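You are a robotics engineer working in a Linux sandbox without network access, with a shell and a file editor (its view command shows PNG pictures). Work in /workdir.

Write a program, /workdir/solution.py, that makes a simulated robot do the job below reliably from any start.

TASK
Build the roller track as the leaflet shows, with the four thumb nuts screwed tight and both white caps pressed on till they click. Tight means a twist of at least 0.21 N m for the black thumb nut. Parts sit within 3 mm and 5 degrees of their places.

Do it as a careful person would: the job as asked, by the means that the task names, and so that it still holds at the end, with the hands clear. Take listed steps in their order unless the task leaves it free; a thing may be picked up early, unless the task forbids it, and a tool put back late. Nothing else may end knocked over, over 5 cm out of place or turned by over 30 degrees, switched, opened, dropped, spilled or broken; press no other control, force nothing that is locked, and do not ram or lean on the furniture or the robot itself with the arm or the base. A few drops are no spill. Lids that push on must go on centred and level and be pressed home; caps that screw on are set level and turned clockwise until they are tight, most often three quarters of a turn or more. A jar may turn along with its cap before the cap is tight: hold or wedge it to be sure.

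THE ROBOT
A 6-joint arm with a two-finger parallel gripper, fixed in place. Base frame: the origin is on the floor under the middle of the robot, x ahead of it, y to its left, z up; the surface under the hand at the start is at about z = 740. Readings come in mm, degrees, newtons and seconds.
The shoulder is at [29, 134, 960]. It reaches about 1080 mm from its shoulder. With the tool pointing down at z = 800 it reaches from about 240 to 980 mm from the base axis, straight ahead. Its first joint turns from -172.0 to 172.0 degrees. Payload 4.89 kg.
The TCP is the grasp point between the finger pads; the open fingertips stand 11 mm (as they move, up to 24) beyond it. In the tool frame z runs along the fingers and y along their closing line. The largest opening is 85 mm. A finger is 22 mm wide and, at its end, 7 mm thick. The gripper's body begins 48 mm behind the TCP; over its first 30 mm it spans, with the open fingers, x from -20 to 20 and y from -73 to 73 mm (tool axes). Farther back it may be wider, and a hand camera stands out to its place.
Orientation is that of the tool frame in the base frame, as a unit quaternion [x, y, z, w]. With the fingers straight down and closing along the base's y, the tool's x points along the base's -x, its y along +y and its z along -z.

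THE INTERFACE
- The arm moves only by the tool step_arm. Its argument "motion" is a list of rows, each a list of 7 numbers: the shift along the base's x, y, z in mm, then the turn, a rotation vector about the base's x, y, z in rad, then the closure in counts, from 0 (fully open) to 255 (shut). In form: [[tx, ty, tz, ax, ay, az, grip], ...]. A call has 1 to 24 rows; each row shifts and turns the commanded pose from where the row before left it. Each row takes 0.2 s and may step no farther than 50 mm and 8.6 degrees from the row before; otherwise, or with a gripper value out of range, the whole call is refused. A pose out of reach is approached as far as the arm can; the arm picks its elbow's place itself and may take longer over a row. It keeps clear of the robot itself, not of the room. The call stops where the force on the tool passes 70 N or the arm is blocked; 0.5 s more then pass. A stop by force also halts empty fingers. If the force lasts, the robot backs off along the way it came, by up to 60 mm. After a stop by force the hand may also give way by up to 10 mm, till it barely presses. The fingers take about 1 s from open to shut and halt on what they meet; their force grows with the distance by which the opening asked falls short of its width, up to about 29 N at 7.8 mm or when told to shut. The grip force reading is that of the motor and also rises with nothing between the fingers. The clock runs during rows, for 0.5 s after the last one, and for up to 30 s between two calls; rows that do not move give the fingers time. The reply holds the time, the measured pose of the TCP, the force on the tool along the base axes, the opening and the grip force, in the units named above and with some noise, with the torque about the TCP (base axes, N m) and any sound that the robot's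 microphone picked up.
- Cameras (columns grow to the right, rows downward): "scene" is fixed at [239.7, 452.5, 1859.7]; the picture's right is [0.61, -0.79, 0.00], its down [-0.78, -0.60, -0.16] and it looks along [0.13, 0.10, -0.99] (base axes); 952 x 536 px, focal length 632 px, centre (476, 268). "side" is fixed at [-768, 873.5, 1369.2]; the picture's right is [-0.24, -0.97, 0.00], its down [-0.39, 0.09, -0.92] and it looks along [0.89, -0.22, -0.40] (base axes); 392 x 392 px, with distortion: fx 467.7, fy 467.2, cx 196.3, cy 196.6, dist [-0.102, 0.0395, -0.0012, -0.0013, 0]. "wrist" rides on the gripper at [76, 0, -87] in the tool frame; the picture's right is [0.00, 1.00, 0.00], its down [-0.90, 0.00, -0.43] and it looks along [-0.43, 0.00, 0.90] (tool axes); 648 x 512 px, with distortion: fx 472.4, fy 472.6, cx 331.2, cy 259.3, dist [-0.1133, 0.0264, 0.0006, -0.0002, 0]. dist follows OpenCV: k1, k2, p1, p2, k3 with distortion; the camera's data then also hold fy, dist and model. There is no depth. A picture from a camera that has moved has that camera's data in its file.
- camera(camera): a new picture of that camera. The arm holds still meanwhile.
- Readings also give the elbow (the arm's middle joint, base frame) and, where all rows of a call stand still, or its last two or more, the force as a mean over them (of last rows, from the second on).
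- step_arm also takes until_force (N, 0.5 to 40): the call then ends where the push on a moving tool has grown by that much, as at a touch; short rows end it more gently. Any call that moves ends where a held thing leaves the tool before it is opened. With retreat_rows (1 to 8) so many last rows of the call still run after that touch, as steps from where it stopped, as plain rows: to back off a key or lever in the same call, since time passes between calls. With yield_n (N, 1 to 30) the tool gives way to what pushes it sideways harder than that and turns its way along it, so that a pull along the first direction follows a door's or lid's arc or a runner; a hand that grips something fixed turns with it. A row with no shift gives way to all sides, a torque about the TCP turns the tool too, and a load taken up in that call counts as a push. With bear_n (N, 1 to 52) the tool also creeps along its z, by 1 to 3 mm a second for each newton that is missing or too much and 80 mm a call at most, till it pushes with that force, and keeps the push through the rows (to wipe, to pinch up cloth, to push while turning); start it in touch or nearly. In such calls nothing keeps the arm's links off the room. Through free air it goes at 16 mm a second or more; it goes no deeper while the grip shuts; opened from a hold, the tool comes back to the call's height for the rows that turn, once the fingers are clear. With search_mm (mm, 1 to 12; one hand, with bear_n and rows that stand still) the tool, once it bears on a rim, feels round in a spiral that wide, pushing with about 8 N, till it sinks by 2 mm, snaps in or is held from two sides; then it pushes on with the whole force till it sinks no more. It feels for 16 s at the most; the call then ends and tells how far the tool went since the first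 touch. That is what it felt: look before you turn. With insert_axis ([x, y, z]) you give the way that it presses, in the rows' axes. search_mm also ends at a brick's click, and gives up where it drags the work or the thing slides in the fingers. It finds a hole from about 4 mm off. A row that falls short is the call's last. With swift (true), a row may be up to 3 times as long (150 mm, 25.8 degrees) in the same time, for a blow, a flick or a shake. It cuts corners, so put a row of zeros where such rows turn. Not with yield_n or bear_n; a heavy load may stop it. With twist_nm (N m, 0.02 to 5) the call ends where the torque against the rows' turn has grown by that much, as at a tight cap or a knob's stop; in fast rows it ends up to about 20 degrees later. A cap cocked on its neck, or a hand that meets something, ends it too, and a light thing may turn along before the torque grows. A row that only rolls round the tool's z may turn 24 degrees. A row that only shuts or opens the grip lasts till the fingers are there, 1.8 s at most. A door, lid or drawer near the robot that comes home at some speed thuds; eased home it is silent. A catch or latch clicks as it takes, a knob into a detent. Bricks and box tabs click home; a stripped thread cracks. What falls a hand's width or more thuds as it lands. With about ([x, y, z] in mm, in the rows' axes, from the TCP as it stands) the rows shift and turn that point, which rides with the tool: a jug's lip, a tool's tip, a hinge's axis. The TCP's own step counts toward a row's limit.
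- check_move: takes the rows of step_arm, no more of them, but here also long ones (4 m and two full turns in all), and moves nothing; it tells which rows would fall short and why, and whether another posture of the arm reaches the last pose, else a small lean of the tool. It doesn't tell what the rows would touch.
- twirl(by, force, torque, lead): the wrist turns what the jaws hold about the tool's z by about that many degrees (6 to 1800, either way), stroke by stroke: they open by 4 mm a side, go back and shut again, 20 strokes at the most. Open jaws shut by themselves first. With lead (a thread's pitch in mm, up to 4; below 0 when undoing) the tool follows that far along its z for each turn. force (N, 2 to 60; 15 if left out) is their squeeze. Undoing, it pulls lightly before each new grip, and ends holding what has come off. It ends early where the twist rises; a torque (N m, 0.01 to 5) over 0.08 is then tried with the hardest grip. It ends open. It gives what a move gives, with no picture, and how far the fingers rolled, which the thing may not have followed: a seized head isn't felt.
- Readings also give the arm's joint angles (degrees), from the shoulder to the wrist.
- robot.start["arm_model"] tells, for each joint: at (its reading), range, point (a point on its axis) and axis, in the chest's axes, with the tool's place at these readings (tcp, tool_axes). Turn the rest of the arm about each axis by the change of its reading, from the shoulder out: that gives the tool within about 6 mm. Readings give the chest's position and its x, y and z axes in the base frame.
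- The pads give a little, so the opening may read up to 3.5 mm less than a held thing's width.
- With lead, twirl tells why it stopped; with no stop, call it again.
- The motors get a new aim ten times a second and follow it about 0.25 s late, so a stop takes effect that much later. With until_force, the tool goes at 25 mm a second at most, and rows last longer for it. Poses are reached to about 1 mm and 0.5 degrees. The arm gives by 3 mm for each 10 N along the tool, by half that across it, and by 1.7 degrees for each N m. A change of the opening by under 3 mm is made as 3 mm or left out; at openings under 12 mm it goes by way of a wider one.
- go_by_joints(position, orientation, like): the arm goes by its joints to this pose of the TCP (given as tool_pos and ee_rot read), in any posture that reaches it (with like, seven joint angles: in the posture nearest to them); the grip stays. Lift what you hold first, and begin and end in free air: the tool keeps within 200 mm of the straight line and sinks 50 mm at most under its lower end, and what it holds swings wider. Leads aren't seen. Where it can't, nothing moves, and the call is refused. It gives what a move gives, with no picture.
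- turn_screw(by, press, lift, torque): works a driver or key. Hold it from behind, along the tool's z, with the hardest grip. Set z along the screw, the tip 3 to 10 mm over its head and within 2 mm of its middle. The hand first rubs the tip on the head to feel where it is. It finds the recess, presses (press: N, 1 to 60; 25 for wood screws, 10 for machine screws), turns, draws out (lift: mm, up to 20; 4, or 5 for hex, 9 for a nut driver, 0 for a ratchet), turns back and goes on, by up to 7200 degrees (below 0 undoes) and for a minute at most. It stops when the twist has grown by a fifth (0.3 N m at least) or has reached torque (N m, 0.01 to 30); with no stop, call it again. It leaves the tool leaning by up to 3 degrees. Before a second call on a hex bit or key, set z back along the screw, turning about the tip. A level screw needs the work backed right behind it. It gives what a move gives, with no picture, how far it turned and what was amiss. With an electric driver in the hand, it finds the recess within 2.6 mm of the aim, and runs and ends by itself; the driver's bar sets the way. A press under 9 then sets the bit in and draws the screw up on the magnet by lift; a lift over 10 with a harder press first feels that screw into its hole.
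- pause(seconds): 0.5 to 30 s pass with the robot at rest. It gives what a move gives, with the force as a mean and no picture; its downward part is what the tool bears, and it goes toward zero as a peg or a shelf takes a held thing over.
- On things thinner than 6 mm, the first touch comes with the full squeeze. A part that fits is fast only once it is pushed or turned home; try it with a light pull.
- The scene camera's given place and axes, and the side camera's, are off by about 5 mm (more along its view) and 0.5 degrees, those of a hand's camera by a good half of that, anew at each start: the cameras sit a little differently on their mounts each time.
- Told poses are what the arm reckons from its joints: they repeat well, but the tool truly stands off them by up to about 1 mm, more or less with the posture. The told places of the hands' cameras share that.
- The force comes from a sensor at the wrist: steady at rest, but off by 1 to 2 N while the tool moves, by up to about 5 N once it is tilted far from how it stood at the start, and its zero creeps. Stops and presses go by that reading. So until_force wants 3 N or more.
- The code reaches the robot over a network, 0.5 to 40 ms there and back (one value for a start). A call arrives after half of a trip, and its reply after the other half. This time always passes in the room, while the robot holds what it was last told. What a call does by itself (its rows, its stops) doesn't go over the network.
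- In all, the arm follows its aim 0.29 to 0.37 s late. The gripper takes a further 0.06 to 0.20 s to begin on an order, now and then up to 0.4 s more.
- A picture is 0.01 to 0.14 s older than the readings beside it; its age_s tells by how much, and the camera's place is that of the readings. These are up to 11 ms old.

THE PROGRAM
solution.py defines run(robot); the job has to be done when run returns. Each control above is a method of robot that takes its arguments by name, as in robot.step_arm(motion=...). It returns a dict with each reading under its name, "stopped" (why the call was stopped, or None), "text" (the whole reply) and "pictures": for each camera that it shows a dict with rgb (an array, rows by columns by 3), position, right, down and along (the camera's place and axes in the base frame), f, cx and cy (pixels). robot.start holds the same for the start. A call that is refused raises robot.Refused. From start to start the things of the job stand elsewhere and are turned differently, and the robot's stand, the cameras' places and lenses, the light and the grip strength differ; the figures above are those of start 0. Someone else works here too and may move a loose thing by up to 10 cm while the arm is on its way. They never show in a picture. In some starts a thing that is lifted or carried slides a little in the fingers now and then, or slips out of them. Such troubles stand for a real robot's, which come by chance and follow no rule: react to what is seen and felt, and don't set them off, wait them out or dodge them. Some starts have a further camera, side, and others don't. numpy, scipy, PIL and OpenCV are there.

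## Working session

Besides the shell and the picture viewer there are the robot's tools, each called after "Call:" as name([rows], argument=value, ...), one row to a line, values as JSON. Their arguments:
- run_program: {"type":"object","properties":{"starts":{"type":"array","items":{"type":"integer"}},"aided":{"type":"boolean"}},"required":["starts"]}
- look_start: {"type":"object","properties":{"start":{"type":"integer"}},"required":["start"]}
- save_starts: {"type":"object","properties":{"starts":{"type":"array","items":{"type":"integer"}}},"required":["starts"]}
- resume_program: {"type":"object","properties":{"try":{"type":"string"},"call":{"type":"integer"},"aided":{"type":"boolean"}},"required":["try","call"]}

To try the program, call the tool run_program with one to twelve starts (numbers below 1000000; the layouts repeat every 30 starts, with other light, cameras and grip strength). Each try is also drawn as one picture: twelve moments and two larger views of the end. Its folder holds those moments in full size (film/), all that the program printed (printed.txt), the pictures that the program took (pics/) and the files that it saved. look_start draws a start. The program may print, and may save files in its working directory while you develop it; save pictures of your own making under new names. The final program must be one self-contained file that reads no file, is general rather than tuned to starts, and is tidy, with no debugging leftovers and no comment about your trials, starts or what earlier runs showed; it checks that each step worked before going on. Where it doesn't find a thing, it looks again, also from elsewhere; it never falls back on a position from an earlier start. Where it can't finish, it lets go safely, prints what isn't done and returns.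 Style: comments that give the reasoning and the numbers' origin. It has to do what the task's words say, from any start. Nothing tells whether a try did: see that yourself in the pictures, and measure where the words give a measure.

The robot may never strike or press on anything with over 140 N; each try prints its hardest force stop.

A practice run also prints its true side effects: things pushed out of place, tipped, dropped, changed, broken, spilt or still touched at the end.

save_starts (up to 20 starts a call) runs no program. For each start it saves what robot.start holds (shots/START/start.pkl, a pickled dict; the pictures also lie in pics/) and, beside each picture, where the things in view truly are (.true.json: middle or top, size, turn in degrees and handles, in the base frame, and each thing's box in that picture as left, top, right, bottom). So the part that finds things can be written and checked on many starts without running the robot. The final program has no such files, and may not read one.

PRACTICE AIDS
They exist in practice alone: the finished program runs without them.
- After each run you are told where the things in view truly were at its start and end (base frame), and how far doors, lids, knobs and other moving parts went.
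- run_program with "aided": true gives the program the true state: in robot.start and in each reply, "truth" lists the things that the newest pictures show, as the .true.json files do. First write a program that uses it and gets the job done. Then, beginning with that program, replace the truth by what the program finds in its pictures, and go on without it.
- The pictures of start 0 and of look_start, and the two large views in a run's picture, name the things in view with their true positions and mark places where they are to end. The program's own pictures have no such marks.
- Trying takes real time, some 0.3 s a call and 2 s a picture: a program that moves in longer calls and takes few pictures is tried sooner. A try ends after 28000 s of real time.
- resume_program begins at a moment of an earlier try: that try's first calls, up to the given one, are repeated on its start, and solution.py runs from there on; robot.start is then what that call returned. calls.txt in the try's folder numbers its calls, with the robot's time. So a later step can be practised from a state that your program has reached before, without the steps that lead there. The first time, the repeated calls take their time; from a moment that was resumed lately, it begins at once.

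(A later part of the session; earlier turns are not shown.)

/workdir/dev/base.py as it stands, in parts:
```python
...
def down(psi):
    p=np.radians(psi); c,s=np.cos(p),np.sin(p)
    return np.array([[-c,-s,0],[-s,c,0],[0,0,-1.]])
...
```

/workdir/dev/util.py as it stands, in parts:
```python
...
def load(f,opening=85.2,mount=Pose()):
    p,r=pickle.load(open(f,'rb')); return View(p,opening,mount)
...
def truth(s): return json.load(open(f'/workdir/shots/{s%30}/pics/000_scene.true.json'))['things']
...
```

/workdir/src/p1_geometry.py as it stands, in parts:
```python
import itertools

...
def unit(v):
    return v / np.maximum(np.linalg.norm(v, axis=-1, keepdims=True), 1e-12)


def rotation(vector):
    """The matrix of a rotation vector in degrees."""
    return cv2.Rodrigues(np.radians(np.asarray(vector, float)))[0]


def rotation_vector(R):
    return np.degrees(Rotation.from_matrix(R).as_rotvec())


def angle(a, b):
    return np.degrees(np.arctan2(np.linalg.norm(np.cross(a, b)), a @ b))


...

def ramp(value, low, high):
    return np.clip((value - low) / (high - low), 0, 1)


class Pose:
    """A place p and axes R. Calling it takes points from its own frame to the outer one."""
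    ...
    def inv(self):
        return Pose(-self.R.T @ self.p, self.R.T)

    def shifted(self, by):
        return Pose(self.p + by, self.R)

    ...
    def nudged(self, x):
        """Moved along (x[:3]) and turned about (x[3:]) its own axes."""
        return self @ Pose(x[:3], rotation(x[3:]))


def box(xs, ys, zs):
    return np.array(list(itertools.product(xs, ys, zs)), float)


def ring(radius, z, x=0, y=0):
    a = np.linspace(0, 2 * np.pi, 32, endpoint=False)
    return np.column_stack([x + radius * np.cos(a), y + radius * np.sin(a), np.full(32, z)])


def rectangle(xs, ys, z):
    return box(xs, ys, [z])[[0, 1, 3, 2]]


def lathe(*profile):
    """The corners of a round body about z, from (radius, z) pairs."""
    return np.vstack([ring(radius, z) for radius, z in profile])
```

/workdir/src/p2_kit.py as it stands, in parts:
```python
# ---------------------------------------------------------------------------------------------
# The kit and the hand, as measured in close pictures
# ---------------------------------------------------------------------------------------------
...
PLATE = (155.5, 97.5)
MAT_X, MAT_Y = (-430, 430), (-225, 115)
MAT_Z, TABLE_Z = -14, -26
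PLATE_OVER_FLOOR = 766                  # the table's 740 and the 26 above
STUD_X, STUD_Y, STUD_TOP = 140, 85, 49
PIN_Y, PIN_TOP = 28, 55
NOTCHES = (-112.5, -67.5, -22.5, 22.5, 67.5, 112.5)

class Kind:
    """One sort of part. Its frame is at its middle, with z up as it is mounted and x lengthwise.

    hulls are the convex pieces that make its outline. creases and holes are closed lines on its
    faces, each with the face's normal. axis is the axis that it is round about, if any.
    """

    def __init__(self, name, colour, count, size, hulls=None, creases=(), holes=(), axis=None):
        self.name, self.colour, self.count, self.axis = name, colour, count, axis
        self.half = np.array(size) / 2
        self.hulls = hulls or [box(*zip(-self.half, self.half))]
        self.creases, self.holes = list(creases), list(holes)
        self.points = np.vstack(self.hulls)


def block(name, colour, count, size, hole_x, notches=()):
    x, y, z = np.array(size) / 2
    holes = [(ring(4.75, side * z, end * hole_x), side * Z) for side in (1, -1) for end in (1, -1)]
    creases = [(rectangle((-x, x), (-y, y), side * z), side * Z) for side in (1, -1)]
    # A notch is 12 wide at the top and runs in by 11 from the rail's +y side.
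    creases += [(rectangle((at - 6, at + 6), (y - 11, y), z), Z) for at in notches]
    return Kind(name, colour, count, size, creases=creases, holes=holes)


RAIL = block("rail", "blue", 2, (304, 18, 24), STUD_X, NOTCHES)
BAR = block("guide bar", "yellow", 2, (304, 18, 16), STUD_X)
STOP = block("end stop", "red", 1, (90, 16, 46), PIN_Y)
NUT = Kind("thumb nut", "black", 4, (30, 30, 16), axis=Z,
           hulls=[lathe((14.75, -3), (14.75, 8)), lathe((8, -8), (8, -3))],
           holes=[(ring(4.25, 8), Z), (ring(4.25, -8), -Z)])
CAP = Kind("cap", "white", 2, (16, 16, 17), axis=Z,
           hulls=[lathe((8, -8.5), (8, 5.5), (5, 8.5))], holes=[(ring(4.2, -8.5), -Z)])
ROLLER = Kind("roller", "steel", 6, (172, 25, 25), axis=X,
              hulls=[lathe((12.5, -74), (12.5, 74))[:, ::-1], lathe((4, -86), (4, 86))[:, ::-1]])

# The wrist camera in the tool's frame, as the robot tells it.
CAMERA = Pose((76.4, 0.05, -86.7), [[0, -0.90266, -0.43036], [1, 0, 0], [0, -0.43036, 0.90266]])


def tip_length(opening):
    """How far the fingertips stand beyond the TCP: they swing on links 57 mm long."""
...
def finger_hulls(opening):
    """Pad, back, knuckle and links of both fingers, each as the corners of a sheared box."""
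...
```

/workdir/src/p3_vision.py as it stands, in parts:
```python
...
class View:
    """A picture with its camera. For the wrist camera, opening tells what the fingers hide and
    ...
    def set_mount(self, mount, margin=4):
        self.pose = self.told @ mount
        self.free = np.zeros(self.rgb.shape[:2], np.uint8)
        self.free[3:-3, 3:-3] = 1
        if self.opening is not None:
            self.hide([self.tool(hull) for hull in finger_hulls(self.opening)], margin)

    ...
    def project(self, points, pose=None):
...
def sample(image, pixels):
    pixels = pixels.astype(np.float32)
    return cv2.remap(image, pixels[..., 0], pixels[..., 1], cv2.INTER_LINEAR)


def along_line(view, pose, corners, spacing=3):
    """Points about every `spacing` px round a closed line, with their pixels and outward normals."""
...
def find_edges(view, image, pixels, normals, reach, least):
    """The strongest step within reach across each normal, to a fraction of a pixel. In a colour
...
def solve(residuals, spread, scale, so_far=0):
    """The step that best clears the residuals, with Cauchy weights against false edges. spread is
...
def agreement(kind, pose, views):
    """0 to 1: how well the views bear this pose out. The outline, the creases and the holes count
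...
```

```bash
cd /workdir/src && python - <<'E'
s=open('p2_kit.py').read()
a=s.index('class Kind:'); b=s.index('# The wrist camera in')
s=s[:a]+'''class Kind:
    """One sort of part. Its frame is at its middle, with z up as it is mounted and x lengthwise.

    hulls    the convex pieces that make its outline
    creases  closed lines on its faces, each with the face's normal; holes the same for dark patches
    lies     the rotations in which it may be found lying
    alike    the rotations that leave it the same
    axis     the axis that it is round about, if any
    """

    def __init__(self, name, colour, count, size, lies, alike, hulls=None, creases=(), holes=(), axis=None):
        self.name, self.colour, self.count, self.axis = name, colour, count, axis
        self.half, self.lies, self.alike = np.array(size) / 2, lies, alike
        self.corners = box(*zip(-self.half, self.half))
        self.hulls = hulls or [self.corners]
        self.points = np.vstack(self.hulls)
        self.creases, self.holes = creases, holes


def turns(axis, *degrees):
    return [rotation(axis * d) for d in degrees]


def block(name, colour, count, size, hole_x, lies, alike, notches=()):
    x, y, z = np.array(size) / 2
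    holes = [(ring(4.7, side * z, end * hole_x), side * Z) for side in (1, -1) for end in (1, -1)]
    creases = [(rectangle((-x, x), (-y, y), side * z), side * Z) for side in (1, -1)]
    # A notch is 12 wide at the top and runs in by 11 from the rail's +y side.
    creases += [(rectangle((at - 6, at + 6), (y - 11, y), z), Z) for at in notches]
    return Kind(name, colour, count, size, lies, alike, creases=creases, holes=holes)


def end_ring(end):
    """The upper side of the black ring, 3 wide, at one end of a roller's tube."""
    arc = ring(12.5, 71 * end)[np.arange(-5, 6), ::-1]
    return np.vstack([arc, arc[::-1] + 3 * end * X]), Z


ANY_SPIN = turns(Z, *range(0, 360, 15))
ANY_WAY_UP = turns(X, 0, 180) + [spin @ tilt for tilt in turns(X, 45, 90) for spin in ANY_SPIN[::3]]
RAIL = block("rail", "blue", 2, (304, 18, 24), STUD_X, notches=NOTCHES, alike=turns(Z, 0),
             lies=[spin @ roll for roll in turns(X, 0, 90, -90, 180) for spin in turns(Z, 0, 180)])
BAR = block("guide bar", "yellow", 2, (304, 18, 16), STUD_X, turns(X, 0, 90), turns(Z, 0, 180))
STOP = block("end stop", "red", 1, (90, 16, 46), PIN_Y, turns(X, 0, 90), turns(Z, 0, 180))
NUT = Kind("thumb nut", "black", 4, (30, 30, 16), ANY_WAY_UP, ANY_SPIN, axis=Z,
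           hulls=[lathe((14.75, -3), (14.75, 8)), lathe((8, -8), (8, -3))],
           holes=[(ring(4.25, 8), Z), (ring(4.25, -8), -Z)])
CAP = Kind("cap", "white", 2, (16, 16, 17), ANY_WAY_UP, ANY_SPIN, axis=Z,
           hulls=[lathe((8, -8.5), (8, 5.5), (5, 8.5))], holes=[(ring(4.2, -8.5), -Z)])
ROLLER = Kind("roller", "steel", 6, (172, 25, 25), turns(X, 0), turns(Z, 0, 180), axis=X,
              hulls=[lathe((12.5, -71), (12.5, 71))[:, ::-1], lathe((4, -86), (4, 86))[:, ::-1]],
              holes=[end_ring(1), end_ring(-1)])
KINDS = (RAIL, BAR, STOP, ROLLER, NUT, CAP)

'''+s[b:]
s+='''
def fill(corners, spacing):
    """Points on the skin of a sheared box, at most `spacing` apart."""
    grid = corners.reshape(2, 2, 2, 3)
    for axis in range(3):
        first, last = np.split(grid, 2, axis)
        n = int(np.linalg.norm(last - first, axis=-1).max() / spacing) + 2
        grid = np.concatenate([first + t * (last - first) for t in np.linspace(0, 1, n)], axis)
    skin = np.ones(grid.shape[:3], bool)
    skin[1:-1, 1:-1, 1:-1] = False
    return grid[skin]


@functools.lru_cache(None)
def finger_points(opening):
    # Pads and backs come near the studs, 8 thick, so their points lie closer than that.
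    return np.vstack([fill(hull, 6 if i % 4 < 2 else 14) for i, hull in enumerate(finger_hulls(opening))])


# Balls (x, y, z, radius) round the gripper's body, the camera and the wrist, in the tool's frame.
HAND_BALLS = np.array([[0, 0, -115, 42], [0, 0, -150, 42], [0, 0, -190, 48], [0, 0, -242, 62],
                       [85, 0, -105, 32], [50, 0, -130, 25]], float)

'''
open('p2_kit.py','w').write(s)
s=open('p1_geometry.py').read()
s=s.replace('import itertools','import functools\nimport itertools')
s=s.replace('''def angle(a, b):''','''def level(v):
    """The level direction of a vector."""
    return unit(v * [1, 1, 0])


def angle(a, b):''')
s=s.replace('''def ramp(''','''def axes(x, z):
    """The frame with this z, and its x as near to the given x as can be."""
    y = unit(np.cross(z, x))
    return np.column_stack([np.cross(y, z), y, z])


def ramp(''')
open('p1_geometry.py','w').write(s)
E
cat > p4_arm.py <<'E'

# ---------------------------------------------------------------------------------------------
# The arm
# ---------------------------------------------------------------------------------------------

class Trouble(Exception):
    """A step did not go as it should."""


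class Arm:
    """Moves, always reckoned from the measured pose, and what the arm can reach."""

    # From arm_model: the wrist's middle lies 242 behind the TCP and 134 beside the plane of the
    # arm, a link of 100 joins it to the forearm, and upper arm and forearm span 817 when straight.
    HAND, SIDE, LINK = 242, 134, 100
    STRETCH = (260, 806)
    ROLL = 160                          # the last joint turns 175 either way

    def __init__(self, robot):
        self.robot = robot
        self.hub = np.add(robot.start["chest position"], robot.start["arm_model"]["point"][0])
        self.closure = 0
        self.read(robot.start)

    def read(self, reply):
        self.at = Pose(reply["tool_pos"], Rotation.from_quat(reply["ee_rot"]).as_matrix())
        self.opening = reply["opening"]
        self.force, self.torque = np.array(reply["ft_force"]), np.array(reply["ft_torque"])
        self.stopped, self.text = reply["stopped"], reply["text"]

    def wrist(self, p, z):
        """The wrist link's direction, the forearm's end and the arm's stretch for a TCP at p along z."""
        w = p - self.HAND * z - self.hub
        heading = np.arctan2(w[1], w[0]) - np.arcsin(min(1, self.SIDE / np.hypot(w[0], w[1])))
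        side = np.array([-np.sin(heading), np.cos(heading), 0])
        link = unit(np.cross(side, z))
        end = w + self.LINK * link - self.SIDE * side
        return link, self.hub + end, np.linalg.norm(end)

    def roll(self, pose):
        link = self.wrist(pose.p, pose.R[:, 2])[0]
        return np.degrees(np.arctan2(-link @ pose.R[:, 1], link @ pose.R[:, 0]))

    def with_roll(self, p, z, roll):
        return Pose(p, rotation(z * roll) @ axes(self.wrist(p, z)[0], z))

    def reaches(self, pose):
        stretch = self.wrist(pose.p, pose.R[:, 2])[2]
        return self.STRETCH[0] < stretch < self.STRETCH[1] and abs(self.roll(pose)) < self.ROLL

    def balls(self, pose, opening):
        """Middles and radii of points and balls that cover the hand and the wrist's joints."""
        link, end, _ = self.wrist(pose.p, pose.R[:, 2])
        fingers = finger_points(round(opening))
        joint = pose.p - self.HAND * pose.R[:, 2] + self.LINK * link
        return (np.vstack([pose(fingers), pose(HAND_BALLS[:, :3]), joint, end]),
                np.concatenate([np.zeros(len(fingers)), HAND_BALLS[:, 3], [62, 62]]))

    def send(self, rows, **options):
        for i in range(0, len(rows), 24):
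            motion = [[*map(float, row), self.closure] for row in rows[i:i + 24]]
            self.read(self.robot.step_arm(motion=motion, **options))
            if self.stopped:
                break

    def rows(self, poses, step, turn=8):
        rows, last = [], self.at
        for pose in poses:
            shift, twist = pose.p - last.p, rotation_vector(pose.R @ last.R.T)
            n = int(max(np.linalg.norm(shift) / step, np.linalg.norm(twist) / turn)) + 1
            rows += [np.concatenate([shift, np.radians(twist)]) / n] * n
            last = pose
        return rows

    def move(self, *poses, step=45):
        """Through free air. The last row stands still, as the arm follows its aim 0.35 s late."""
        self.send(self.rows(poses, step) + [np.zeros(6)])
        if self.stopped and np.linalg.norm(self.at.p - poses[-1].p) > 5:
            raise Trouble(f"the arm was stopped: {self.stopped}")

    def feel(self, pose, force, step=2):
        """Towards a pose till the push has grown by `force`. Tells whether it has."""
        self.send(self.rows([pose], step), until_force=force)
        return bool(self.stopped)

    def rest(self):
        """Stands still, which gives the force as a mean."""
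        self.send([np.zeros(6)] * 2)

    def grip(self, opening):
        """The opening falls evenly from 85 at count 0; asking for 0 gives the firmest hold."""
        closure = int(round(255 * (1 - opening / 85)))
        if closure != self.closure:
            self.closure = closure
            self.send([np.zeros(6)] * 2)

    def picture(self, mount):
        view = View(self.robot.camera(camera="wrist")["pictures"]["wrist"], self.opening, mount)
        self.at = view.tool             # the picture's axes have one more digit than ee_rot
        return view

E
cat > p5_bench.py <<'E'

# ---------------------------------------------------------------------------------------------
# The bench: where things are, and the ways between them
# ---------------------------------------------------------------------------------------------

def find_mat(view):
    """The plate's rough pose from a scene picture, and a score from 0 to 1: the green mat, with
    the plate as a gap in it, is sought as a pattern on the level of the table."""
    step, span = 5, np.arange(-1300, 1300, 5.0)
    grid = np.dstack([*np.meshgrid(span, span), np.full((len(span),) * 2, PLATE_OVER_FLOOR + MAT_Z)])
    green = sample(view.likeness("green"), view.project(grid))
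    around = np.dstack(np.meshgrid(*[np.arange(-520, 521, step)] * 2))

    def match(yaw):
        x, y = np.moveaxis(around @ rotation(Z * yaw)[:2, :2], -1, 0)
        outside = np.maximum(np.abs(x) - MAT_X[1], np.abs(y - np.mean(MAT_Y)) - np.ptp(MAT_Y) / 2)
        pattern = np.select([(np.abs(x) < PLATE[0]) & (np.abs(y) < PLATE[1]), outside < 0, outside < 30], [-1, 1, -1])
        _, best, _, at = cv2.minMaxLoc(cv2.matchTemplate(green, pattern.astype(np.float32), cv2.TM_CCORR))
        return best / (pattern > 0).sum(), yaw, span[at[0]] + 520, span[at[1]] + 520

    rough = max(map(match, range(0, 360, 6)))[1]
    score, yaw, x, y = max(map(match, range(rough - 4, rough + 5)))
    return Pose((x, y, PLATE_OVER_FLOOR), rotation(Z * yaw)), score


def calibrate(plate, views):
    """Fits the plate's pose and the wrist camera's mount together to the edges of plate and mat.
    Views with different turns of the hand tell the two apart. Also gives the median miss in px."""
    outlines = ((rectangle((-PLATE[0], PLATE[0]), (-PLATE[1], PLATE[1]), 0), -1),
                (rectangle(MAT_X, MAT_Y, MAT_Z), 1))
    mount, moved = Pose(), np.zeros(10)
    for reach in (35, 20, 10, 5, 3, 2, 2):
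        matches = []
        for view in views:
            view.set_mount(mount, 15 if reach > 5 else 5)
            for corners, green_inside in outlines:
                points, pixels, normals = along_line(view, plate, corners, 5)
                if reach > 3:
                    image, least = green_inside * view.likeness("green"), 0.12
                else:
                    image, least = view.rgb, 6
                found, _, good = find_edges(view, image, pixels, normals, reach, least)
                if green_inside < 0:    # where the plate's side shows, its top edge is not the outline
                    outward = np.where(np.abs(points[:, :1]) > PLATE[0] - 0.01, X, Y) * np.sign(points)
                    good &= ((plate.inv()(view.pose.p) - points) * outward).sum(1) < -5
                matches.append((view, points[good], found[good], normals[good]))

        def changed(x):
            return plate.nudged(np.r_[x[:3], 0, 0, x[3]]), mount.nudged(x[4:])

        def residuals(x):
            there, camera = changed(x)
            return np.concatenate([((view.project(there(points), view.told @ camera) - found) * normals).sum(1)
                                   for view, points, found, normals in matches])

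        # The mount is off by about 3 mm and 0.3 degrees; the table is level.
        step = solve(residuals, [50, 50, 5, 5, 3, 3, 3, 0.3, 0.3, 0.3], max(0.4, reach / 5), moved)
        misses = np.abs(residuals(step))
        (plate, mount), moved = changed(step), moved + step
    for view in views:
        view.set_mount(mount)
    return plate, mount, np.median(misses) if len(misses) > 500 else np.inf


def best_fit(kind, guesses, views, spread=(20, 20, 20, 30, 30, 30)):
    """The best agreement that any guess comes to, and its pose."""
    if kind.axis is not None:           # a spin about its own axis doesn't show
        spread = np.where(np.r_[0, 0, 0, kind.axis], 0.01, spread)
    poses = [fit(kind, guess, views, spread) for guess in guesses]
    return max(((agreement(kind, pose, views), pose) for pose in poses), key=lambda result: result[0])


def box_distance(points, pose, half):
    outside = np.abs((points - pose.p) @ pose.R) - half
    return np.linalg.norm(np.maximum(outside, 0), axis=1) + np.minimum(outside.max(1), 0)


class Part:
    def __init__(self, kind, pose):
        self.kind, self.pose, self.mounted = kind, pose, False


class Bench:
    """What is known of the table, and the arm's ways and looks over it."""

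    SAFE = 72                           # over the plate: 8 above the highest thing, a cap on its pin
    LEAFLET = unit(np.array([0, 1, -0.5]))      # it leans back by about 30 degrees, from y = 130 on

    def __init__(self, robot):
        self.robot, self.arm = robot, Arm(robot)
        self.plate, self.mount = None, Pose()
        self.parts, self.fixtures = [], []
        self.held, self.grasp = None, None      # the part in the hand and its pose in the tool's frame

    # Ways

    def leaflet_gap(self, points, radii):
        local = self.plate.inv()(points)
        gap = ([0, 130, TABLE_Z] - local) @ self.LEAFLET
        return (np.maximum(gap, np.abs(local[:, 0]) - 320) - radii).min()

    def clearance(self, pose, opening, without=None):
        """The least distance from the hand to anything known."""
        points, radii = self.arm.balls(pose, opening)
        boxes = self.fixtures + [(part.pose, part.kind.half) for part in self.parts
                                 if part is not without and part is not self.held]
        near = [(at, half) for at, half in boxes if box_distance(pose.p[None], at, half)[0] < 330]
        return min([self.leaflet_gap(points, radii)] + [(box_distance(points, *b) - radii).min() for b in near])

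    def aloft(self, pose):
        """The nearest pose, turned alike, that is above everything, off the leaflet and in reach."""
        for _ in range(40):
            points, radii = self.arm.balls(pose, self.arm.opening)
            if self.held:
                points = np.vstack([points, (pose @ self.grasp)(self.held.kind.corners)])
                radii = np.append(radii, np.zeros(8))
            over_table = self.plate.inv()(points)[:, 1] + radii > MAT_Y[0] - 60
            low = self.plate.p[2] + self.SAFE - (points[:, 2] - radii)[over_table].min(initial=np.inf)
            near = 10 - self.leaflet_gap(points, radii)
            far = self.arm.wrist(pose.p, pose.R[:, 2])[2] - self.arm.STRETCH[1]
            if max(low, near, far) < 0.5:
                break
            pose = pose.shifted(max(low, 0) * Z - max(near, 0) * self.plate.R[:, 1]
                                + max(far, 0) * level(self.arm.hub - pose.p))
        return pose

    def travel(self, goal):
        """Up, across and down. The last joint's angle changes evenly, so it never winds up."""
        arm = self.arm
        ends = [(pose.p, pose.R[:, 2], arm.roll(pose)) for pose in (arm.at, goal)]
        (p0, z0, roll0), (p1, z1, roll1) = ends
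        n = int(max(np.linalg.norm(p1 - p0) / 38, np.hypot(roll1 - roll0, angle(z0, z1)) / 7)) + 1
        way = [self.aloft(arm.with_roll(p0 + t * (p1 - p0), unit(z0 + t * (z1 - z0)), roll0 + t * (roll1 - roll0)))
               for t in np.linspace(0, 1, n + 1)]
        arm.move(*way, goal, step=49)

    # Looks

    def look(self, target, distance, heading=0, slant=25):
        """A wrist picture of a point. heading is the way the camera faces, from straight out; slant
        its angle from the vertical (25 with the tool upright). The hand leans out as reach demands."""
        out = level(target - self.arm.hub)
        facing = rotation(Z * heading) @ out
        upright = rotation(np.cross(facing, Z) * (slant - 25)) @ axes(-facing, -Z)
        sight = CAMERA(unit(np.array([0, 0.08, 1])) * distance)     # a little off centre, away from the fingers
        for lean in range(0, 61, 4):
            R = rotation(np.cross(out, Z) * lean) @ upright
            pose = Pose(target - R @ sight, R)
            if self.arm.reaches(pose):
                break
        self.arm.grip(85)
        self.travel(self.aloft(pose))
        return self.arm.picture(self.mount)

    def overview(self):
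        """Pictures that cover the mat and the table round it, each spot at least twice."""
        xs = (-480, -330, -170, 0, 170, 330)
        if self.plate.inv()(self.arm.at.p)[0] > 0:
            xs = xs[::-1]
        return [self.look(self.plate([x, -85, MAT_Z]), 430, slant=15) for x in xs]

    def find_plate(self):
        self.plate, score = find_mat(View(self.robot.start["pictures"]["scene"]))
        views = self.overview()
        for x, y, heading, slant in ((90, -10, -80, 20), (60, 20, -30, 35), (0, -30, 0, 5),
                                     (-60, 20, 30, 35), (-90, -10, 80, 20)):
            views.append(self.look(self.plate([x, y, 0]), 260, heading, slant))
        self.plate, self.mount, miss = calibrate(self.plate, views)
        if miss > 0.6:
            raise Trouble("the base plate was not found")
        solids = [((-900, 900), (MAT_Y[0] - 40, 600), (TABLE_Z - 80, TABLE_Z)), (MAT_X, MAT_Y, (-60, MAT_Z)),
                  ((-PLATE[0], PLATE[0]), (-PLATE[1], PLATE[1]), (-60, 0))]
        posts = [(x * STUD_X, y * STUD_Y, STUD_TOP) for x in (1, -1) for y in (1, -1)]
        posts += [(STUD_X, y * PIN_Y, PIN_TOP) for y in (1, -1)]
        solids += [((x - 4, x + 4), (y - 4, y + 4), (0, top)) for x, y, top in posts]
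        # The cradle's two wooden sides, 8 thick.
        solids += [((x - 4, x + 4), (-210, 100), (MAT_Z, 5)) for x in (225, 385)]
        self.fixtures = [(self.plate @ Pose(np.mean(s, 1)), np.ptp(s, axis=1) / 2) for s in solids]
        return views

    def sightings(self, kind, views):
        """Rough poses, best first, where the views show this kind's colour in its footprint."""
        step = 2
        xs, ys = np.arange(-760, 560, step), np.arange(-420, 380, step)
        x, y = np.meshgrid(xs, ys)
        grid = self.plate(np.dstack([x, y, np.full(x.shape, MAT_Z + min(kind.half[2], 13))]))
        liked, seen = np.zeros((2, *x.shape), np.float32)
        known = [part.pose(part.kind.points) for part in self.parts if part.mounted and part.kind is kind]
        if kind is NUT:                 # the plate is as black as a nut
            known.append(self.plate(box((-PLATE[0], PLATE[0]), (-PLATE[1], PLATE[1]), (MAT_Z, 0))))
        for view in views:
            likeness = view.likeness(kind.colour) * view.free
            for points in known:
                cv2.fillConvexPoly(likeness, cv2.convexHull(view.project(points).astype(np.int32)), 0)
            pixels = view.project(grid)
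            liked += sample(likeness, pixels)
            seen += sample(view.free, pixels)
        liked /= np.maximum(seen, 1)
        liked[(y > 125) & (np.abs(x) < 320) & (kind in (NUT, CAP, ROLLER, STOP))] = 0     # the leaflet

        length, width = (71, 11) if kind is ROLLER else kind.half[:2]
        span = np.arange(-int(length / step) - 6, int(length / step) + 7) * step
        around = np.dstack(np.meshgrid(span, span))
        scores, yaws = np.full(x.shape, -1, np.float32), np.zeros(x.shape)
        for yaw in [0] if kind.axis is Z else range(0, 180, 2 if length > 100 else 4):
            local = np.abs(around @ rotation(Z * yaw)[:2, :2])
            outside = np.linalg.norm(local, axis=-1) - width if kind.axis is Z else (local - [length, width]).max(-1)
            inner, rim = outside < 0, (outside > 5) & (outside < 10)
            score = cv2.filter2D(liked, -1, (inner / inner.sum() - rim / rim.sum()).astype(np.float32))
            yaws[score > scores] = yaw
            scores = np.maximum(scores, score)
        scores[y < MAT_Y[0] - 36] = 0   # beyond the table's edge
        found = []
        while len(found) < kind.count + 3 and scores.max() > 0.3:
            at = np.unravel_index(scores.argmax(), scores.shape)
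            pose = Pose(grid[at], self.plate.R @ rotation(Z * yaws[at]))
            found.append((scores[at], pose))
            scores[box_distance(grid.reshape(-1, 3), pose, kind.half).reshape(x.shape) < 7] = 0
        return found

    def survey(self, views=None):
        """Finds the loose parts anew."""
        views = views or self.overview()
        self.parts = [part for part in self.parts if part.mounted]
        for kind in KINDS:
            missing = kind.count - sum(part.kind is kind for part in self.parts)
            if missing:
                found = [best_fit(kind, [pose], views) for _, pose in self.sightings(kind, views)]
                found.sort(key=lambda result: -result[0])
                self.parts += [Part(kind, pose) for _, pose in found[:missing]]

E
cd /workdir; cat > /tmp/t1.py <<'E'
import sys; sys.path.insert(0,'/workdir/dev')
from util import *
class R: pass
for d in sorted(glob.glob('/workdir/runs/004_*')):
    s=int(d.split('start')[1]); r=R(); r.start=pickle.load(open(f'shots/{s}/start.pkl','rb')); b=Bench(r)
    t0=time.time(); pl,sc=find_mat(View(r.start['pictures']['scene']))
    views=[load(f) for f in sorted(glob.glob(d+'/[sp]?.pkl'))]
    b.plate,b.mount,miss=calibrate(pl,views); print('start',s,round(sc,2),pl.inv()(b.plate.p),b.plate.p@rotation(-45*Z),rotation_vector(b.plate.R),b.mount.p,round(miss,2),round(time.time()-t0,1))
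    T=truth(s)
    for kind in KINDS:
        t0=time.time(); out=[]
        for sc,p in b.sightings(kind,views):
            ag,q=best_fit(kind,[p],views)
            e=min([np.linalg.norm(q.p-t['centre']) for t in T if kind.name in t['name']]); e0=min([np.linalg.norm(p.p-t['centre']) for t in T if kind.name in t['name']])
            out.append(f'{sc:.2f}/{ag:.2f}/{e0:.0f}/{e:.0f}')
        print('   ',kind.name,' '.join(out),f'[{time.time()-t0:.1f}s]')
E
python /tmp/t1.py
```

```text
start 0 0.65 [-15.22   0.86  -1.15] [-50.58 757.46 764.85] [  0.     0.   -44.95] [ 4.9  -0.66 -2.12] 0.29 1.3
    rail 0.99/0.79/3/1 0.81/0.83/3/1 0.45/0.60/158/165 0.45/0.41/162/160 0.41/0.60/158/165 [4.6s]
    guide bar 0.98/0.91/3/1 0.97/0.87/3/1 0.45/0.39/103/97 0.44/0.52/127/117 0.44/0.49/162/140 [3.7s]
    end stop 0.68/0.85/11/0 [1.4s]
    roller 0.94/0.76/4/2 0.94/0.36/11/16 0.91/0.64/9/1 0.90/0.46/11/14 0.90/0.42/11/14 0.88/0.45/11/18 0.63/0.55/443/446 0.55/0.55/968/980 0.53/0.45/910/932 [4.4s]
    thumb nut 0.89/0.70/2/1 0.86/0.72/2/1 0.83/0.66/3/1 0.63/0.33/4/8 0.47/0.40/362/356 0.43/0.65/577/605 0.41/0.39/405/406 [1.9s]
    cap 0.91/0.65/4/4 0.78/0.62/188/189 0.78/0.62/153/155 0.68/0.66/603/607 0.67/0.62/175/176 [0.9s]
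start 1 0.67 [ 3.24  6.42 -0.49] [ -0.3  907.98 765.51] [  0.     0.   -44.97] [ 0.22 -2.13 -4.04] 0.17 1.7
    rail 0.97/0.85/2/1 0.96/0.86/4/1 0.45/0.52/126/123 0.45/0.53/164/157 0.43/0.47/127/134 [4.2s]
    guide bar 0.99/0.88/4/1 0.98/0.90/4/5 0.45/0.51/164/145 0.45/0.50/156/138 0.44/0.60/159/150 [3.6s]
    end stop 0.75/0.88/11/0 [1.3s]
    roller 0.93/0.70/8/1 0.89/0.64/7/1 0.87/0.63/9/0 0.86/0.56/903/919 0.81/0.60/9/0 0.81/0.57/9/2 0.80/0.58/8/0 0.80/0.59/901/941 0.67/0.58/904/923 [4.6s]
    thumb nut 0.89/0.79/2/0 0.81/0.54/7/3 0.74/0.67/1/0 0.73/0.68/3/0 0.41/0.35/349/340 0.36/0.37/349/343 0.34/0.29/357/354 [1.8s]
    cap 0.97/0.82/1/1 0.87/0.77/70/70 0.74/0.00/832/832 0.71/0.00/768/762 0.70/0.00/772/770 [0.9s]
start 10 0.6 [ 2.51  4.29 -0.77] [-100.03  707.87  765.23] [  0.     0.   -45.03] [-0.96  0.82 -7.28] 0.25 1.7
    rail 0.89/0.79/3/1 0.67/0.84/4/1 0.42/0.48/163/162 0.40/0.58/157/164 0.32/0.59/157/164 [4.5s]
    guide bar 1.00/0.83/3/1 1.00/0.82/5/1 0.45/0.49/158/150 0.45/0.37/162/145 0.45/0.38/164/146 [3.5s]
    end stop 0.72/0.89/11/1 [1.2s]
    roller 0.96/0.64/6/2 0.95/0.79/4/2 0.94/0.72/2/2 0.92/0.62/4/2 0.91/0.56/6/2 0.90/0.45/11/18 0.64/0.87/922/928 0.63/0.58/693/686 0.63/0.51/968/975 [4.7s]
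    thumb nut 0.88/0.70/2/1 0.80/0.80/9/1 0.76/0.63/3/0 0.57/0.35/4/7 0.37/0.58/470/485 0.37/0.34/296/295 0.34/0.34/505/550 [1.7s]
    cap 0.92/0.82/3/1 0.90/0.81/84/83 0.79/0.00/283/284 0.78/0.63/296/298 0.74/0.74/264/264 [0.9s]
start 12 0.66 [-15.38   1.52  -0.75] [-50.73 807.62 765.25] [  0.     0.   -44.96] [-0.47 -0.77  3.93] 0.22 1.8
    rail 0.99/0.86/3/1 0.92/0.84/3/1 0.45/0.59/158/165 0.45/0.44/162/161 0.44/0.46/162/160 [4.0s]
    guide bar 1.00/0.86/2/1 0.94/0.94/4/2 0.46/0.47/158/143 0.45/0.46/156/145 0.45/0.54/159/148 [3.5s]
    end stop 0.71/0.91/11/0 [1.4s]
    roller 0.94/0.58/9/3 0.91/0.42/8/2 0.91/0.58/9/1 0.89/0.64/9/1 0.87/0.64/9/1 0.86/0.57/9/3 0.62/0.95/602/657 0.54/0.49/957/955 0.53/0.53/908/1004 [4.6s]
    thumb nut 0.88/0.75/1/1 0.87/0.72/9/1 0.81/0.74/2/1 0.79/0.70/1/1 0.44/0.43/381/380 0.44/0.42/368/367 0.43/0.27/366/388 [1.9s]
    cap 0.93/0.64/41/43 0.93/0.68/4/3 0.66/0.00/276/267 0.66/0.00/496/502 0.65/0.68/499/501 [0.9s]
start 16 0.67 [-8.72 -5.93 -0.48] [-100.64  757.74  765.52] [  0.     0.   -44.97] [ 1.8  -0.39  0.89] 0.27 1.6
    rail 0.97/0.73/5/1 0.83/0.82/3/1 0.45/0.43/155/146 0.44/0.49/165/160 0.39/0.53/163/160 [4.0s]
    guide bar 1.00/0.80/2/1 0.89/0.58/11/4 0.45/0.40/156/147 0.45/0.50/158/149 0.39/0.35/161/144 [2.8s]
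    end stop 0.62/0.85/11/1 [1.1s]
    roller 0.94/0.46/10/29 0.94/0.72/3/1 0.94/0.45/9/28 0.91/0.50/9/3 0.90/0.41/11/13 0.89/0.42/12/17 0.61/0.59/745/751 0.57/0.56/970/967 0.54/0.40/910/988 [4.3s]
    thumb nut 0.90/0.68/1/0 0.89/0.68/1/1 0.80/0.61/1/1 0.80/0.60/4/1 0.47/0.37/293/291 0.45/0.42/363/366 0.43/0.41/380/381 [1.7s]
    cap 0.90/0.68/2/2 0.89/0.71/198/197 0.84/0.00/409/406 0.76/0.65/190/188 0.70/0.76/234/236 [0.8s]
start 20 0.63 [10.   -7.8  -0.32] [ -0.61 858.4  765.68] [  0.     0.   -45.05] [-1.77  2.56 -0.83] 0.23 1.5
    rail 0.95/0.70/4/1 0.89/0.77/4/1 0.46/0.45/164/162 0.43/0.57/156/163 0.42/0.57/156/163 [4.6s]
    guide bar 0.99/0.82/5/1 0.97/0.92/4/3 0.45/0.38/161/153 0.45/0.48/164/146 0.45/0.60/155/143 [4.0s]
    end stop 0.66/0.82/10/1 [1.3s]
    roller 0.93/0.67/8/0 0.90/0.63/6/0 0.90/0.61/9/1 0.89/0.64/7/1 0.86/0.60/9/1 0.81/0.42/12/9 0.73/0.46/911/941 0.61/0.45/912/938 0.58/0.46/918/914 [4.4s]
    thumb nut 0.90/0.70/2/0 0.84/0.63/1/2 0.74/0.61/1/1 0.74/0.63/1/0 0.38/0.38/220/218 0.37/0.41/197/195 0.32/0.34/72/70 [1.6s]
    cap 0.96/0.77/146/144 0.91/0.82/3/1 0.71/0.68/547/551 0.66/0.76/479/478 0.65/0.53/401/401 [0.7s]
start 21 0.62 [-4.03 -1.31  0.04] [-99.49 808.33 766.04] [  0.     0.   -45.07] [-2.82  1.66 -2.11] 0.26 1.5
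    rail 0.99/0.88/4/1 0.96/0.82/4/1 0.46/0.49/164/161 0.46/0.62/156/164 0.45/0.46/164/162 [4.6s]
    guide bar 0.98/0.91/3/1 0.97/0.91/5/1 0.45/0.54/165/140 0.45/0.39/83/78 0.43/0.53/161/180 [3.6s]
    end stop 0.78/0.90/10/1 0.30/0.26/55/54 [1.8s]
    roller 0.93/0.72/4/2 0.89/0.62/10/2 0.88/0.62/4/2 0.88/0.64/8/1 0.86/0.60/7/2 0.83/0.65/10/1 0.62/0.31/486/596 0.60/0.91/900/895 0.45/0.52/344/335 [4.3s]
    thumb nut 0.90/0.79/2/1 0.85/0.74/1/1 0.73/0.67/1/1 0.61/0.59/5/7 0.40/0.39/343/341 0.39/0.41/342/342 0.32/0.36/352/342 [2.0s]
    cap 0.93/0.70/2/2 0.91/0.83/184/184 0.84/0.00/815/817 0.83/0.34/733/731 0.75/0.00/733/737 [0.9s]
start 25 0.63 [-0.92  9.44 -0.52] [-50.42 857.97 765.48] [  0.     0.   -44.95] [ 0.58 -3.23  3.97] 0.24 1.7
    rail 0.99/0.82/5/1 0.88/0.82/5/1 0.46/0.53/156/164 0.45/0.54/164/161 0.44/0.54/165/160 [4.3s]
    guide bar 1.00/0.84/4/1 0.98/0.91/4/2 0.46/0.47/157/142 0.46/0.48/148/138 0.46/0.42/156/135 [3.6s]
    end stop 0.75/0.88/11/1 [1.4s]
    roller 0.94/0.67/10/1 0.90/0.63/9/1 0.90/0.53/8/1 0.87/0.54/8/4 0.86/0.62/8/1 0.85/0.58/9/1 0.54/0.46/907/987 0.54/0.40/946/945 0.53/0.40/953/951 [4.4s]
    thumb nut 0.83/0.58/6/3 0.82/0.63/2/1 0.77/0.72/10/1 0.72/0.78/9/1 0.42/0.44/314/314 0.38/0.47/302/300 0.36/0.36/192/193 [1.7s]
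    cap 0.93/0.74/222/222 0.89/0.77/2/1 0.71/0.79/230/229 0.69/0.67/600/603 0.65/0.69/188/188 [0.8s]
start 27 0.61 [-0.8  -5.69 -0.51] [-50.3  708.49 765.49] [  0.   0. -45.] [-0.82  0.84 -0.81] 0.27 1.7
    rail 0.90/0.81/3/0 0.67/0.88/4/1 0.42/0.47/163/161 0.40/0.63/141/147 0.33/0.68/156/163 [4.4s]
    guide bar 1.00/0.87/2/1 0.99/0.86/4/1 0.46/0.37/162/149 0.45/0.57/158/148 0.45/0.36/164/149 [3.0s]
    end stop 0.76/0.93/11/1 0.31/0.54/51/55 [1.6s]
    roller 0.95/0.78/4/2 0.95/0.73/4/3 0.94/0.66/4/3 0.93/0.56/7/1 0.91/0.62/4/2 0.91/0.42/11/14 0.71/0.29/156/194 0.67/0.50/947/939 0.62/0.54/965/974 [4.4s]
    thumb nut 0.88/0.75/2/0 0.86/0.74/1/1 0.84/0.67/1/1 0.84/0.82/10/0 0.33/0.37/275/273 0.32/0.66/566/614 0.32/0.38/220/224 [1.8s]
    cap 0.90/0.79/123/123 0.89/0.76/0/4 0.74/0.79/281/281 0.73/0.75/241/237 0.72/0.69/188/203 [0.8s]
start 3 0.64 [ 4.3  -9.19 -0.8 ] [  0.76 807.52 765.2 ] [  0.     0.   -45.06] [-0.48 -0.77  2.04] 0.26 1.6
    rail 0.92/0.78/5/1 0.70/0.82/5/1 0.42/0.47/165/160 0.42/0.47/155/161 0.30/0.48/155/158 [4.7s]
    guide bar 0.99/0.86/4/1 0.84/0.59/11/2 0.45/0.37/134/122 0.45/0.56/156/142 0.39/0.44/159/145 [3.6s]
    end stop 0.62/0.86/11/2 0.40/0.86/17/2 [1.6s]
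    roller 0.94/0.79/4/2 0.94/0.58/4/1 0.93/0.66/4/2 0.93/0.65/6/2 0.90/0.45/12/14 0.89/0.44/13/16 0.61/0.52/965/997 0.61/0.60/757/770 0.54/0.56/971/994 [4.6s]
    thumb nut 0.87/0.67/2/1 0.84/0.66/1/0 0.83/0.67/2/1 0.64/0.34/5/9 0.41/0.42/323/331 0.32/0.35/364/489 0.32/0.56/560/598 [1.8s]
    cap 0.90/0.69/3/3 0.89/0.71/230/229 0.82/0.00/800/802 0.78/0.64/372/370 0.75/0.70/434/436 [0.8s]
start 7 0.63 [-7.73 -4.96 -0.87] [-50.16 857.71 765.13] [  0.   0. -45.] [ 2.19  0.89 -0.89] 0.23 1.6
    rail 0.97/0.73/5/1 0.85/0.83/5/1 0.46/0.47/156/164 0.43/0.53/164/160 0.43/0.61/164/159 [4.0s]
    guide bar 1.00/0.72/4/1 0.98/0.83/3/2 0.46/0.57/163/157 0.45/0.41/157/139 0.45/0.50/118/100 [3.8s]
    end stop 0.74/0.82/12/1 [1.3s]
    roller 0.93/0.45/9/15 0.92/0.60/10/3 0.92/0.51/10/30 0.91/0.42/12/15 0.89/0.38/10/4 0.87/0.50/12/37 0.59/0.67/929/962 0.53/0.48/977/977 0.52/0.52/969/980 [4.8s]
    thumb nut 0.89/0.64/2/1 0.88/0.63/2/1 0.79/0.81/6/1 0.73/0.60/2/1 0.52/0.35/307/301 0.46/0.39/414/414 0.44/0.74/580/569 [2.0s]
    cap 0.95/0.75/2/3 0.74/0.74/406/408 0.70/0.76/407/407 0.68/0.75/434/435 0.67/0.75/342/343 [0.9s]
start 9 0.66 [ -7.01 -10.84   0.75] [ 49.56 908.39 766.75] [  0.     0.   -45.01] [-2.9   1.65  5.24] 0.18 1.6
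    rail 0.99/0.81/6/1 0.80/0.88/6/1 0.46/0.48/154/163 0.45/0.54/166/161 0.38/0.61/166/161 [4.1s]
    guide bar 0.99/0.90/4/2 0.98/0.88/5/1 0.46/0.52/162/139 0.45/0.52/140/121 0.45/0.37/120/104 [3.6s]
    end stop 0.76/0.89/10/2 [1.6s]
    roller 0.93/0.56/9/3 0.92/0.53/10/5 0.92/0.43/11/13 0.91/0.30/9/17 0.90/0.43/11/17 0.89/0.58/5/2 0.53/0.44/940/935 0.52/0.46/983/981 0.50/0.50/967/1004 [4.2s]
    thumb nut 0.88/0.72/1/1 0.73/0.62/2/1 0.64/0.87/8/1 0.49/0.54/573/579 0.46/0.63/578/591 0.46/0.39/6/6 0.46/0.59/597/605 [1.5s]
    cap 0.97/0.84/137/136 0.95/0.79/1/2 0.72/0.70/353/352 0.71/0.74/382/379 0.67/0.66/465/470 [0.8s]
```

```bash
cd /workdir; ls src dev; python - <<'E'
s=open('/workdir/src/p5_bench.py').read()
a=s.index('    def sightings('); b=s.index('    def survey(')
s=s[:a]+'''    def colour_map(self, kind, views, grid):
        """How much of a kind's colour the views show at each point of a grid, and where none sees it."""
        known = [part.pose(part.kind.points) for part in self.parts if part.mounted and part.kind is kind]
        if kind is NUT:                 # the plate is as black as a nut
            known.append(self.plate(box((-PLATE[0], PLATE[0]), (-PLATE[1], PLATE[1]), (MAT_Z, 0))))
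        liked, seen = np.zeros((2, *grid.shape[:2]), np.float32)
        for view in views:
            likeness = view.likeness(kind.colour) * view.free
            for points in known:
                cv2.fillConvexPoly(likeness, cv2.convexHull(view.project(points).astype(np.int32)), 0)
            pixels = view.project(grid)
            liked += sample(likeness, pixels)
            seen += sample(view.free, pixels)
        return liked / np.maximum(seen, 1), seen == 0

    def sightings(self, kind, views, near=None):
        """(score, rough pose), best first, where the views show a kind's colour within its footprint
        and not round it. The search covers the table, or 250 mm round the point `near`."""
        step = 2
        low, high = np.array([-760, -420]), np.array([560, 380])
        if near is not None:
            low, high = (self.plate.inv()(near)[:2] + side * 250 for side in (-1, 1))
        x, y = np.meshgrid(*(np.arange(a, b, step) for a, b in zip(low, high)))
        # Of a roller it is the upper side that looks like steel.
        middle = self.plate(np.dstack([x, y, np.full(x.shape, MAT_Z + kind.half[2])]))
        liked, unseen = self.colour_map(kind, views, middle + 9 * Z * (kind is ROLLER))
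        length, width = (71, 11) if kind is ROLLER else kind.half[:2]
        span = np.arange(-int(length / step) - 6, int(length / step) + 7) * step
        around = np.dstack(np.meshgrid(span, span))
        scores, yaws = np.zeros((2, *x.shape))
        for yaw in [0] if kind.axis is Z else range(0, 180, 2 if length > 100 else 4):
            local = np.abs(around @ rotation(Z * yaw)[:2, :2])
            outside = np.linalg.norm(local, axis=-1) - width if kind.axis is Z else (local - [length, width]).max(-1)
            inner, rim = outside < 0, (outside > 5) & (outside < 10)
            score = (cv2.filter2D(liked, -1, inner / inner.sum())
                     - cv2.filter2D(liked + unseen, -1, rim / rim.sum()))
            yaws[score > scores] = yaw
            scores = np.maximum(scores, score)
        scores[(y < MAT_Y[0] - 36) | (x < -660) | ((y > 125) & (np.abs(x) < 320))] = 0     # floor and leaflet
        found = []
        while len(found) < kind.count + 2 and scores.max() > (0.3 if kind.axis is Z else 0.48):
            at = np.unravel_index(scores.argmax(), scores.shape)
            pose = Pose(middle[at], self.plate.R @ rotation(Z * yaws[at]))
            found.append((scores[at], pose))
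            scores[box_distance(middle.reshape(-1, 3), pose, kind.half).reshape(x.shape) < 7] = 0
        return found

'''+s[b:]
open('/workdir/src/p5_bench.py','w').write(s)
E
sed -i 's/ag,q=best_fit(kind,\[p\],views)/ag,q=best_fit(kind,[p],views,(8,8,3,3,3,3))/' /tmp/t1.py; python /tmp/t1.py | grep -v 'rail\|guide\|stop'
```

```text
dev:
__pycache__
base.py
cal.pk
crop.py
geo.py
mont.py
rect.py
util.py
vis.py

src:
p1_geometry.py
p2_kit.py
p3_vision.py
p4_arm.py
p5_bench.py
start 0 0.65 [-15.22   0.86  -1.15] [-50.58 757.46 764.85] [  0.     0.   -44.95] [ 4.9  -0.66 -2.12] 0.29 1.3
    roller 0.95/0.77/3/2 0.95/0.58/5/1 0.94/0.64/4/1 0.94/0.61/4/1 0.94/0.47/7/5 0.94/0.64/4/1 [3.9s]
    thumb nut 0.89/0.70/2/1 0.86/0.71/2/1 0.83/0.66/3/1 0.63/0.31/4/6 0.47/0.33/362/356 0.41/0.36/405/406 [1.2s]
    cap 0.91/0.71/4/1 0.78/0.70/188/186 0.78/0.66/153/154 0.68/0.57/603/606 [0.5s]
start 1 0.67 [ 3.24  6.42 -0.49] [ -0.3  907.98 765.51] [  0.     0.   -44.97] [ 0.22 -2.13 -4.04] 0.17 1.2
    roller 0.95/0.71/2/1 0.95/0.64/3/1 0.94/0.60/2/0 0.93/0.63/2/0 0.92/0.58/4/0 0.89/0.57/6/2 [4.5s]
    thumb nut 0.89/0.79/2/0 0.81/0.53/7/3 0.74/0.67/1/0 0.73/0.68/3/0 0.41/0.30/349/343 0.36/0.40/349/346 [1.6s]
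    cap 0.97/0.82/1/1 0.87/0.77/70/70 0.64/0.83/559/557 0.60/0.67/427/432 [0.8s]
start 10 0.6 [ 2.51  4.29 -0.77] [-100.03  707.87  765.23] [  0.     0.   -45.03] [-0.96  0.82 -7.28] 0.25 1.7
    roller 0.98/0.63/3/2 0.96/0.57/3/2 0.96/0.79/2/2 0.95/0.72/3/2 0.94/0.60/3/2 0.94/0.62/4/2 [4.3s]
    thumb nut 0.88/0.70/2/1 0.80/0.69/9/1 0.76/0.60/3/0 0.57/0.36/4/6 0.37/0.38/470/473 0.37/0.23/296/297 [1.6s]
    cap 0.92/0.82/3/1 0.90/0.81/84/83 0.78/0.64/296/299 0.74/0.66/264/265 [0.7s]
start 12 0.66 [-15.38   1.52  -0.75] [-50.73 807.62 765.25] [  0.     0.   -44.96] [-0.47 -0.77  3.93] 0.22 1.9
    roller 0.95/0.64/3/1 0.95/0.68/2/1 0.95/0.62/3/1 0.94/0.58/4/1 0.94/0.64/3/1 0.91/0.57/4/1 [4.3s]
    thumb nut 0.88/0.75/1/1 0.87/0.67/9/2 0.81/0.74/2/1 0.79/0.70/1/1 0.44/0.40/381/381 0.44/0.41/368/367 [1.5s]
    cap 0.93/0.74/41/44 0.93/0.72/4/1 0.65/0.73/499/500 0.63/0.58/340/343 [0.7s]
start 16 0.67 [-8.72 -5.93 -0.48] [-100.64  757.74  765.52] [  0.     0.   -44.97] [ 1.8  -0.39  0.89] 0.27 1.3
    roller 0.96/0.72/3/1 0.95/0.52/5/1 0.95/0.58/3/1 0.94/0.58/3/1 0.93/0.57/7/4 0.92/0.57/4/1 [4.6s]
    thumb nut 0.90/0.68/1/0 0.89/0.68/1/1 0.80/0.59/1/0 0.80/0.60/4/1 0.47/0.30/293/292 0.45/0.34/363/365 [1.7s]
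    cap 0.90/0.71/2/1 0.89/0.78/198/196 0.76/0.58/190/190 0.70/0.69/234/235 [0.7s]
start 20 0.63 [10.   -7.8  -0.32] [ -0.61 858.4  765.68] [  0.     0.   -45.05] [-1.77  2.56 -0.83] 0.23 1.8
    roller 0.96/0.67/2/1 0.94/0.63/2/0 0.93/0.61/2/1 0.93/0.64/2/1 0.92/0.60/3/1 0.90/0.59/4/1 [4.0s]
    thumb nut 0.90/0.71/2/0 0.84/0.62/1/1 0.74/0.59/1/1 0.74/0.61/1/1 0.38/0.31/220/220 0.37/0.36/197/195 [1.6s]
    cap 0.96/0.73/146/144 0.91/0.81/3/1 0.71/0.64/547/546 0.66/0.73/479/479 [0.7s]
start 21 0.62 [-4.03 -1.31  0.04] [-99.49 808.33 766.04] [  0.     0.   -45.07] [-2.82  1.66 -2.11] 0.26 1.5
    roller 0.96/0.72/2/2 0.94/0.65/4/1 0.94/0.62/3/2 0.94/0.64/2/1 0.92/0.60/2/2 0.90/0.62/4/1 [3.9s]
    thumb nut 0.90/0.80/2/1 0.85/0.75/1/1 0.73/0.67/1/1 0.61/0.38/5/6 0.40/0.31/343/342 0.39/0.40/342/342 [1.5s]
    cap 0.93/0.81/2/1 0.91/0.83/184/184 0.67/0.58/551/549 0.60/0.58/225/228 [0.7s]
start 25 0.63 [-0.92  9.44 -0.52] [-50.42 857.97 765.48] [  0.     0.   -44.95] [ 0.58 -3.23  3.97] 0.24 1.9
    roller 0.95/0.67/4/1 0.95/0.63/4/1 0.94/0.62/3/1 0.93/0.53/3/1 0.92/0.58/5/1 0.90/0.53/5/4 [4.2s]
    thumb nut 0.83/0.43/6/5 0.82/0.61/2/1 0.77/0.68/10/1 0.72/0.72/9/3 0.42/0.39/314/315 0.38/0.40/302/301 [1.4s]
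    cap 0.93/0.80/222/221 0.89/0.77/2/1 0.71/0.72/230/231 0.69/0.60/600/603 [0.7s]
start 27 0.61 [-0.8  -5.69 -0.51] [-50.3  708.49 765.49] [  0.   0. -45.] [-0.82  0.84 -0.81] 0.27 1.3
    roller 0.96/0.78/2/2 0.96/0.72/2/3 0.95/0.66/2/3 0.95/0.62/2/2 0.95/0.56/3/2 0.94/0.59/3/2 [4.5s]
    thumb nut 0.88/0.76/2/0 0.86/0.72/1/1 0.84/0.67/1/0 0.84/0.61/10/5 0.33/0.32/275/276 0.32/0.36/220/222 [1.3s]
    cap 0.90/0.78/123/123 0.89/0.77/0/1 0.74/0.70/281/283 0.73/0.71/241/240 [0.7s]
start 3 0.64 [ 4.3  -9.19 -0.8 ] [  0.76 807.52 765.2 ] [  0.     0.   -45.06] [-0.48 -0.77  2.04] 0.26 1.3
    roller 0.96/0.79/4/2 0.96/0.67/5/2 0.94/0.56/4/2 0.94/0.65/3/2 0.94/0.58/4/1 0.93/0.58/4/2 [3.2s]
    thumb nut 0.87/0.67/2/1 0.84/0.64/1/0 0.83/0.65/2/1 0.64/0.32/5/8 0.41/0.36/323/325 0.32/0.29/364/362 [1.2s]
    cap 0.90/0.76/3/1 0.89/0.77/230/228 0.78/0.64/372/371 0.75/0.55/434/438 [0.6s]
start 7 0.63 [-7.73 -4.96 -0.87] [-50.16 857.71 765.13] [  0.   0. -45.] [ 2.19  0.89 -0.89] 0.23 1.2
    roller 0.95/0.63/5/1 0.95/0.53/7/5 0.94/0.55/4/1 0.94/0.57/4/1 0.94/0.55/6/2 0.89/0.44/4/11 [4.0s]
    thumb nut 0.89/0.64/2/1 0.88/0.63/2/1 0.79/0.45/6/4 0.73/0.58/2/1 0.52/0.37/307/303 0.46/0.39/414/414 [1.6s]
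    cap 0.95/0.74/2/1 0.74/0.64/406/410 0.70/0.69/407/408 0.68/0.78/434/435 [0.6s]
start 9 0.66 [ -7.01 -10.84   0.75] [ 49.56 908.39 766.75] [  0.     0.   -45.01] [-2.9   1.65  5.24] 0.18 1.3
    roller 0.95/0.63/5/1 0.95/0.67/2/1 0.95/0.60/3/1 0.93/0.54/2/1 0.93/0.52/7/4 0.91/0.58/3/2 [3.1s]
    thumb nut 0.88/0.72/1/1 0.73/0.62/2/1 0.64/0.52/8/1 0.46/0.39/6/6 0.44/0.39/399/397 0.43/0.32/315/310 [1.4s]
    cap 0.97/0.84/137/136 0.95/0.80/1/2 0.72/0.62/353/354 0.71/0.70/382/383 [0.6s]
```

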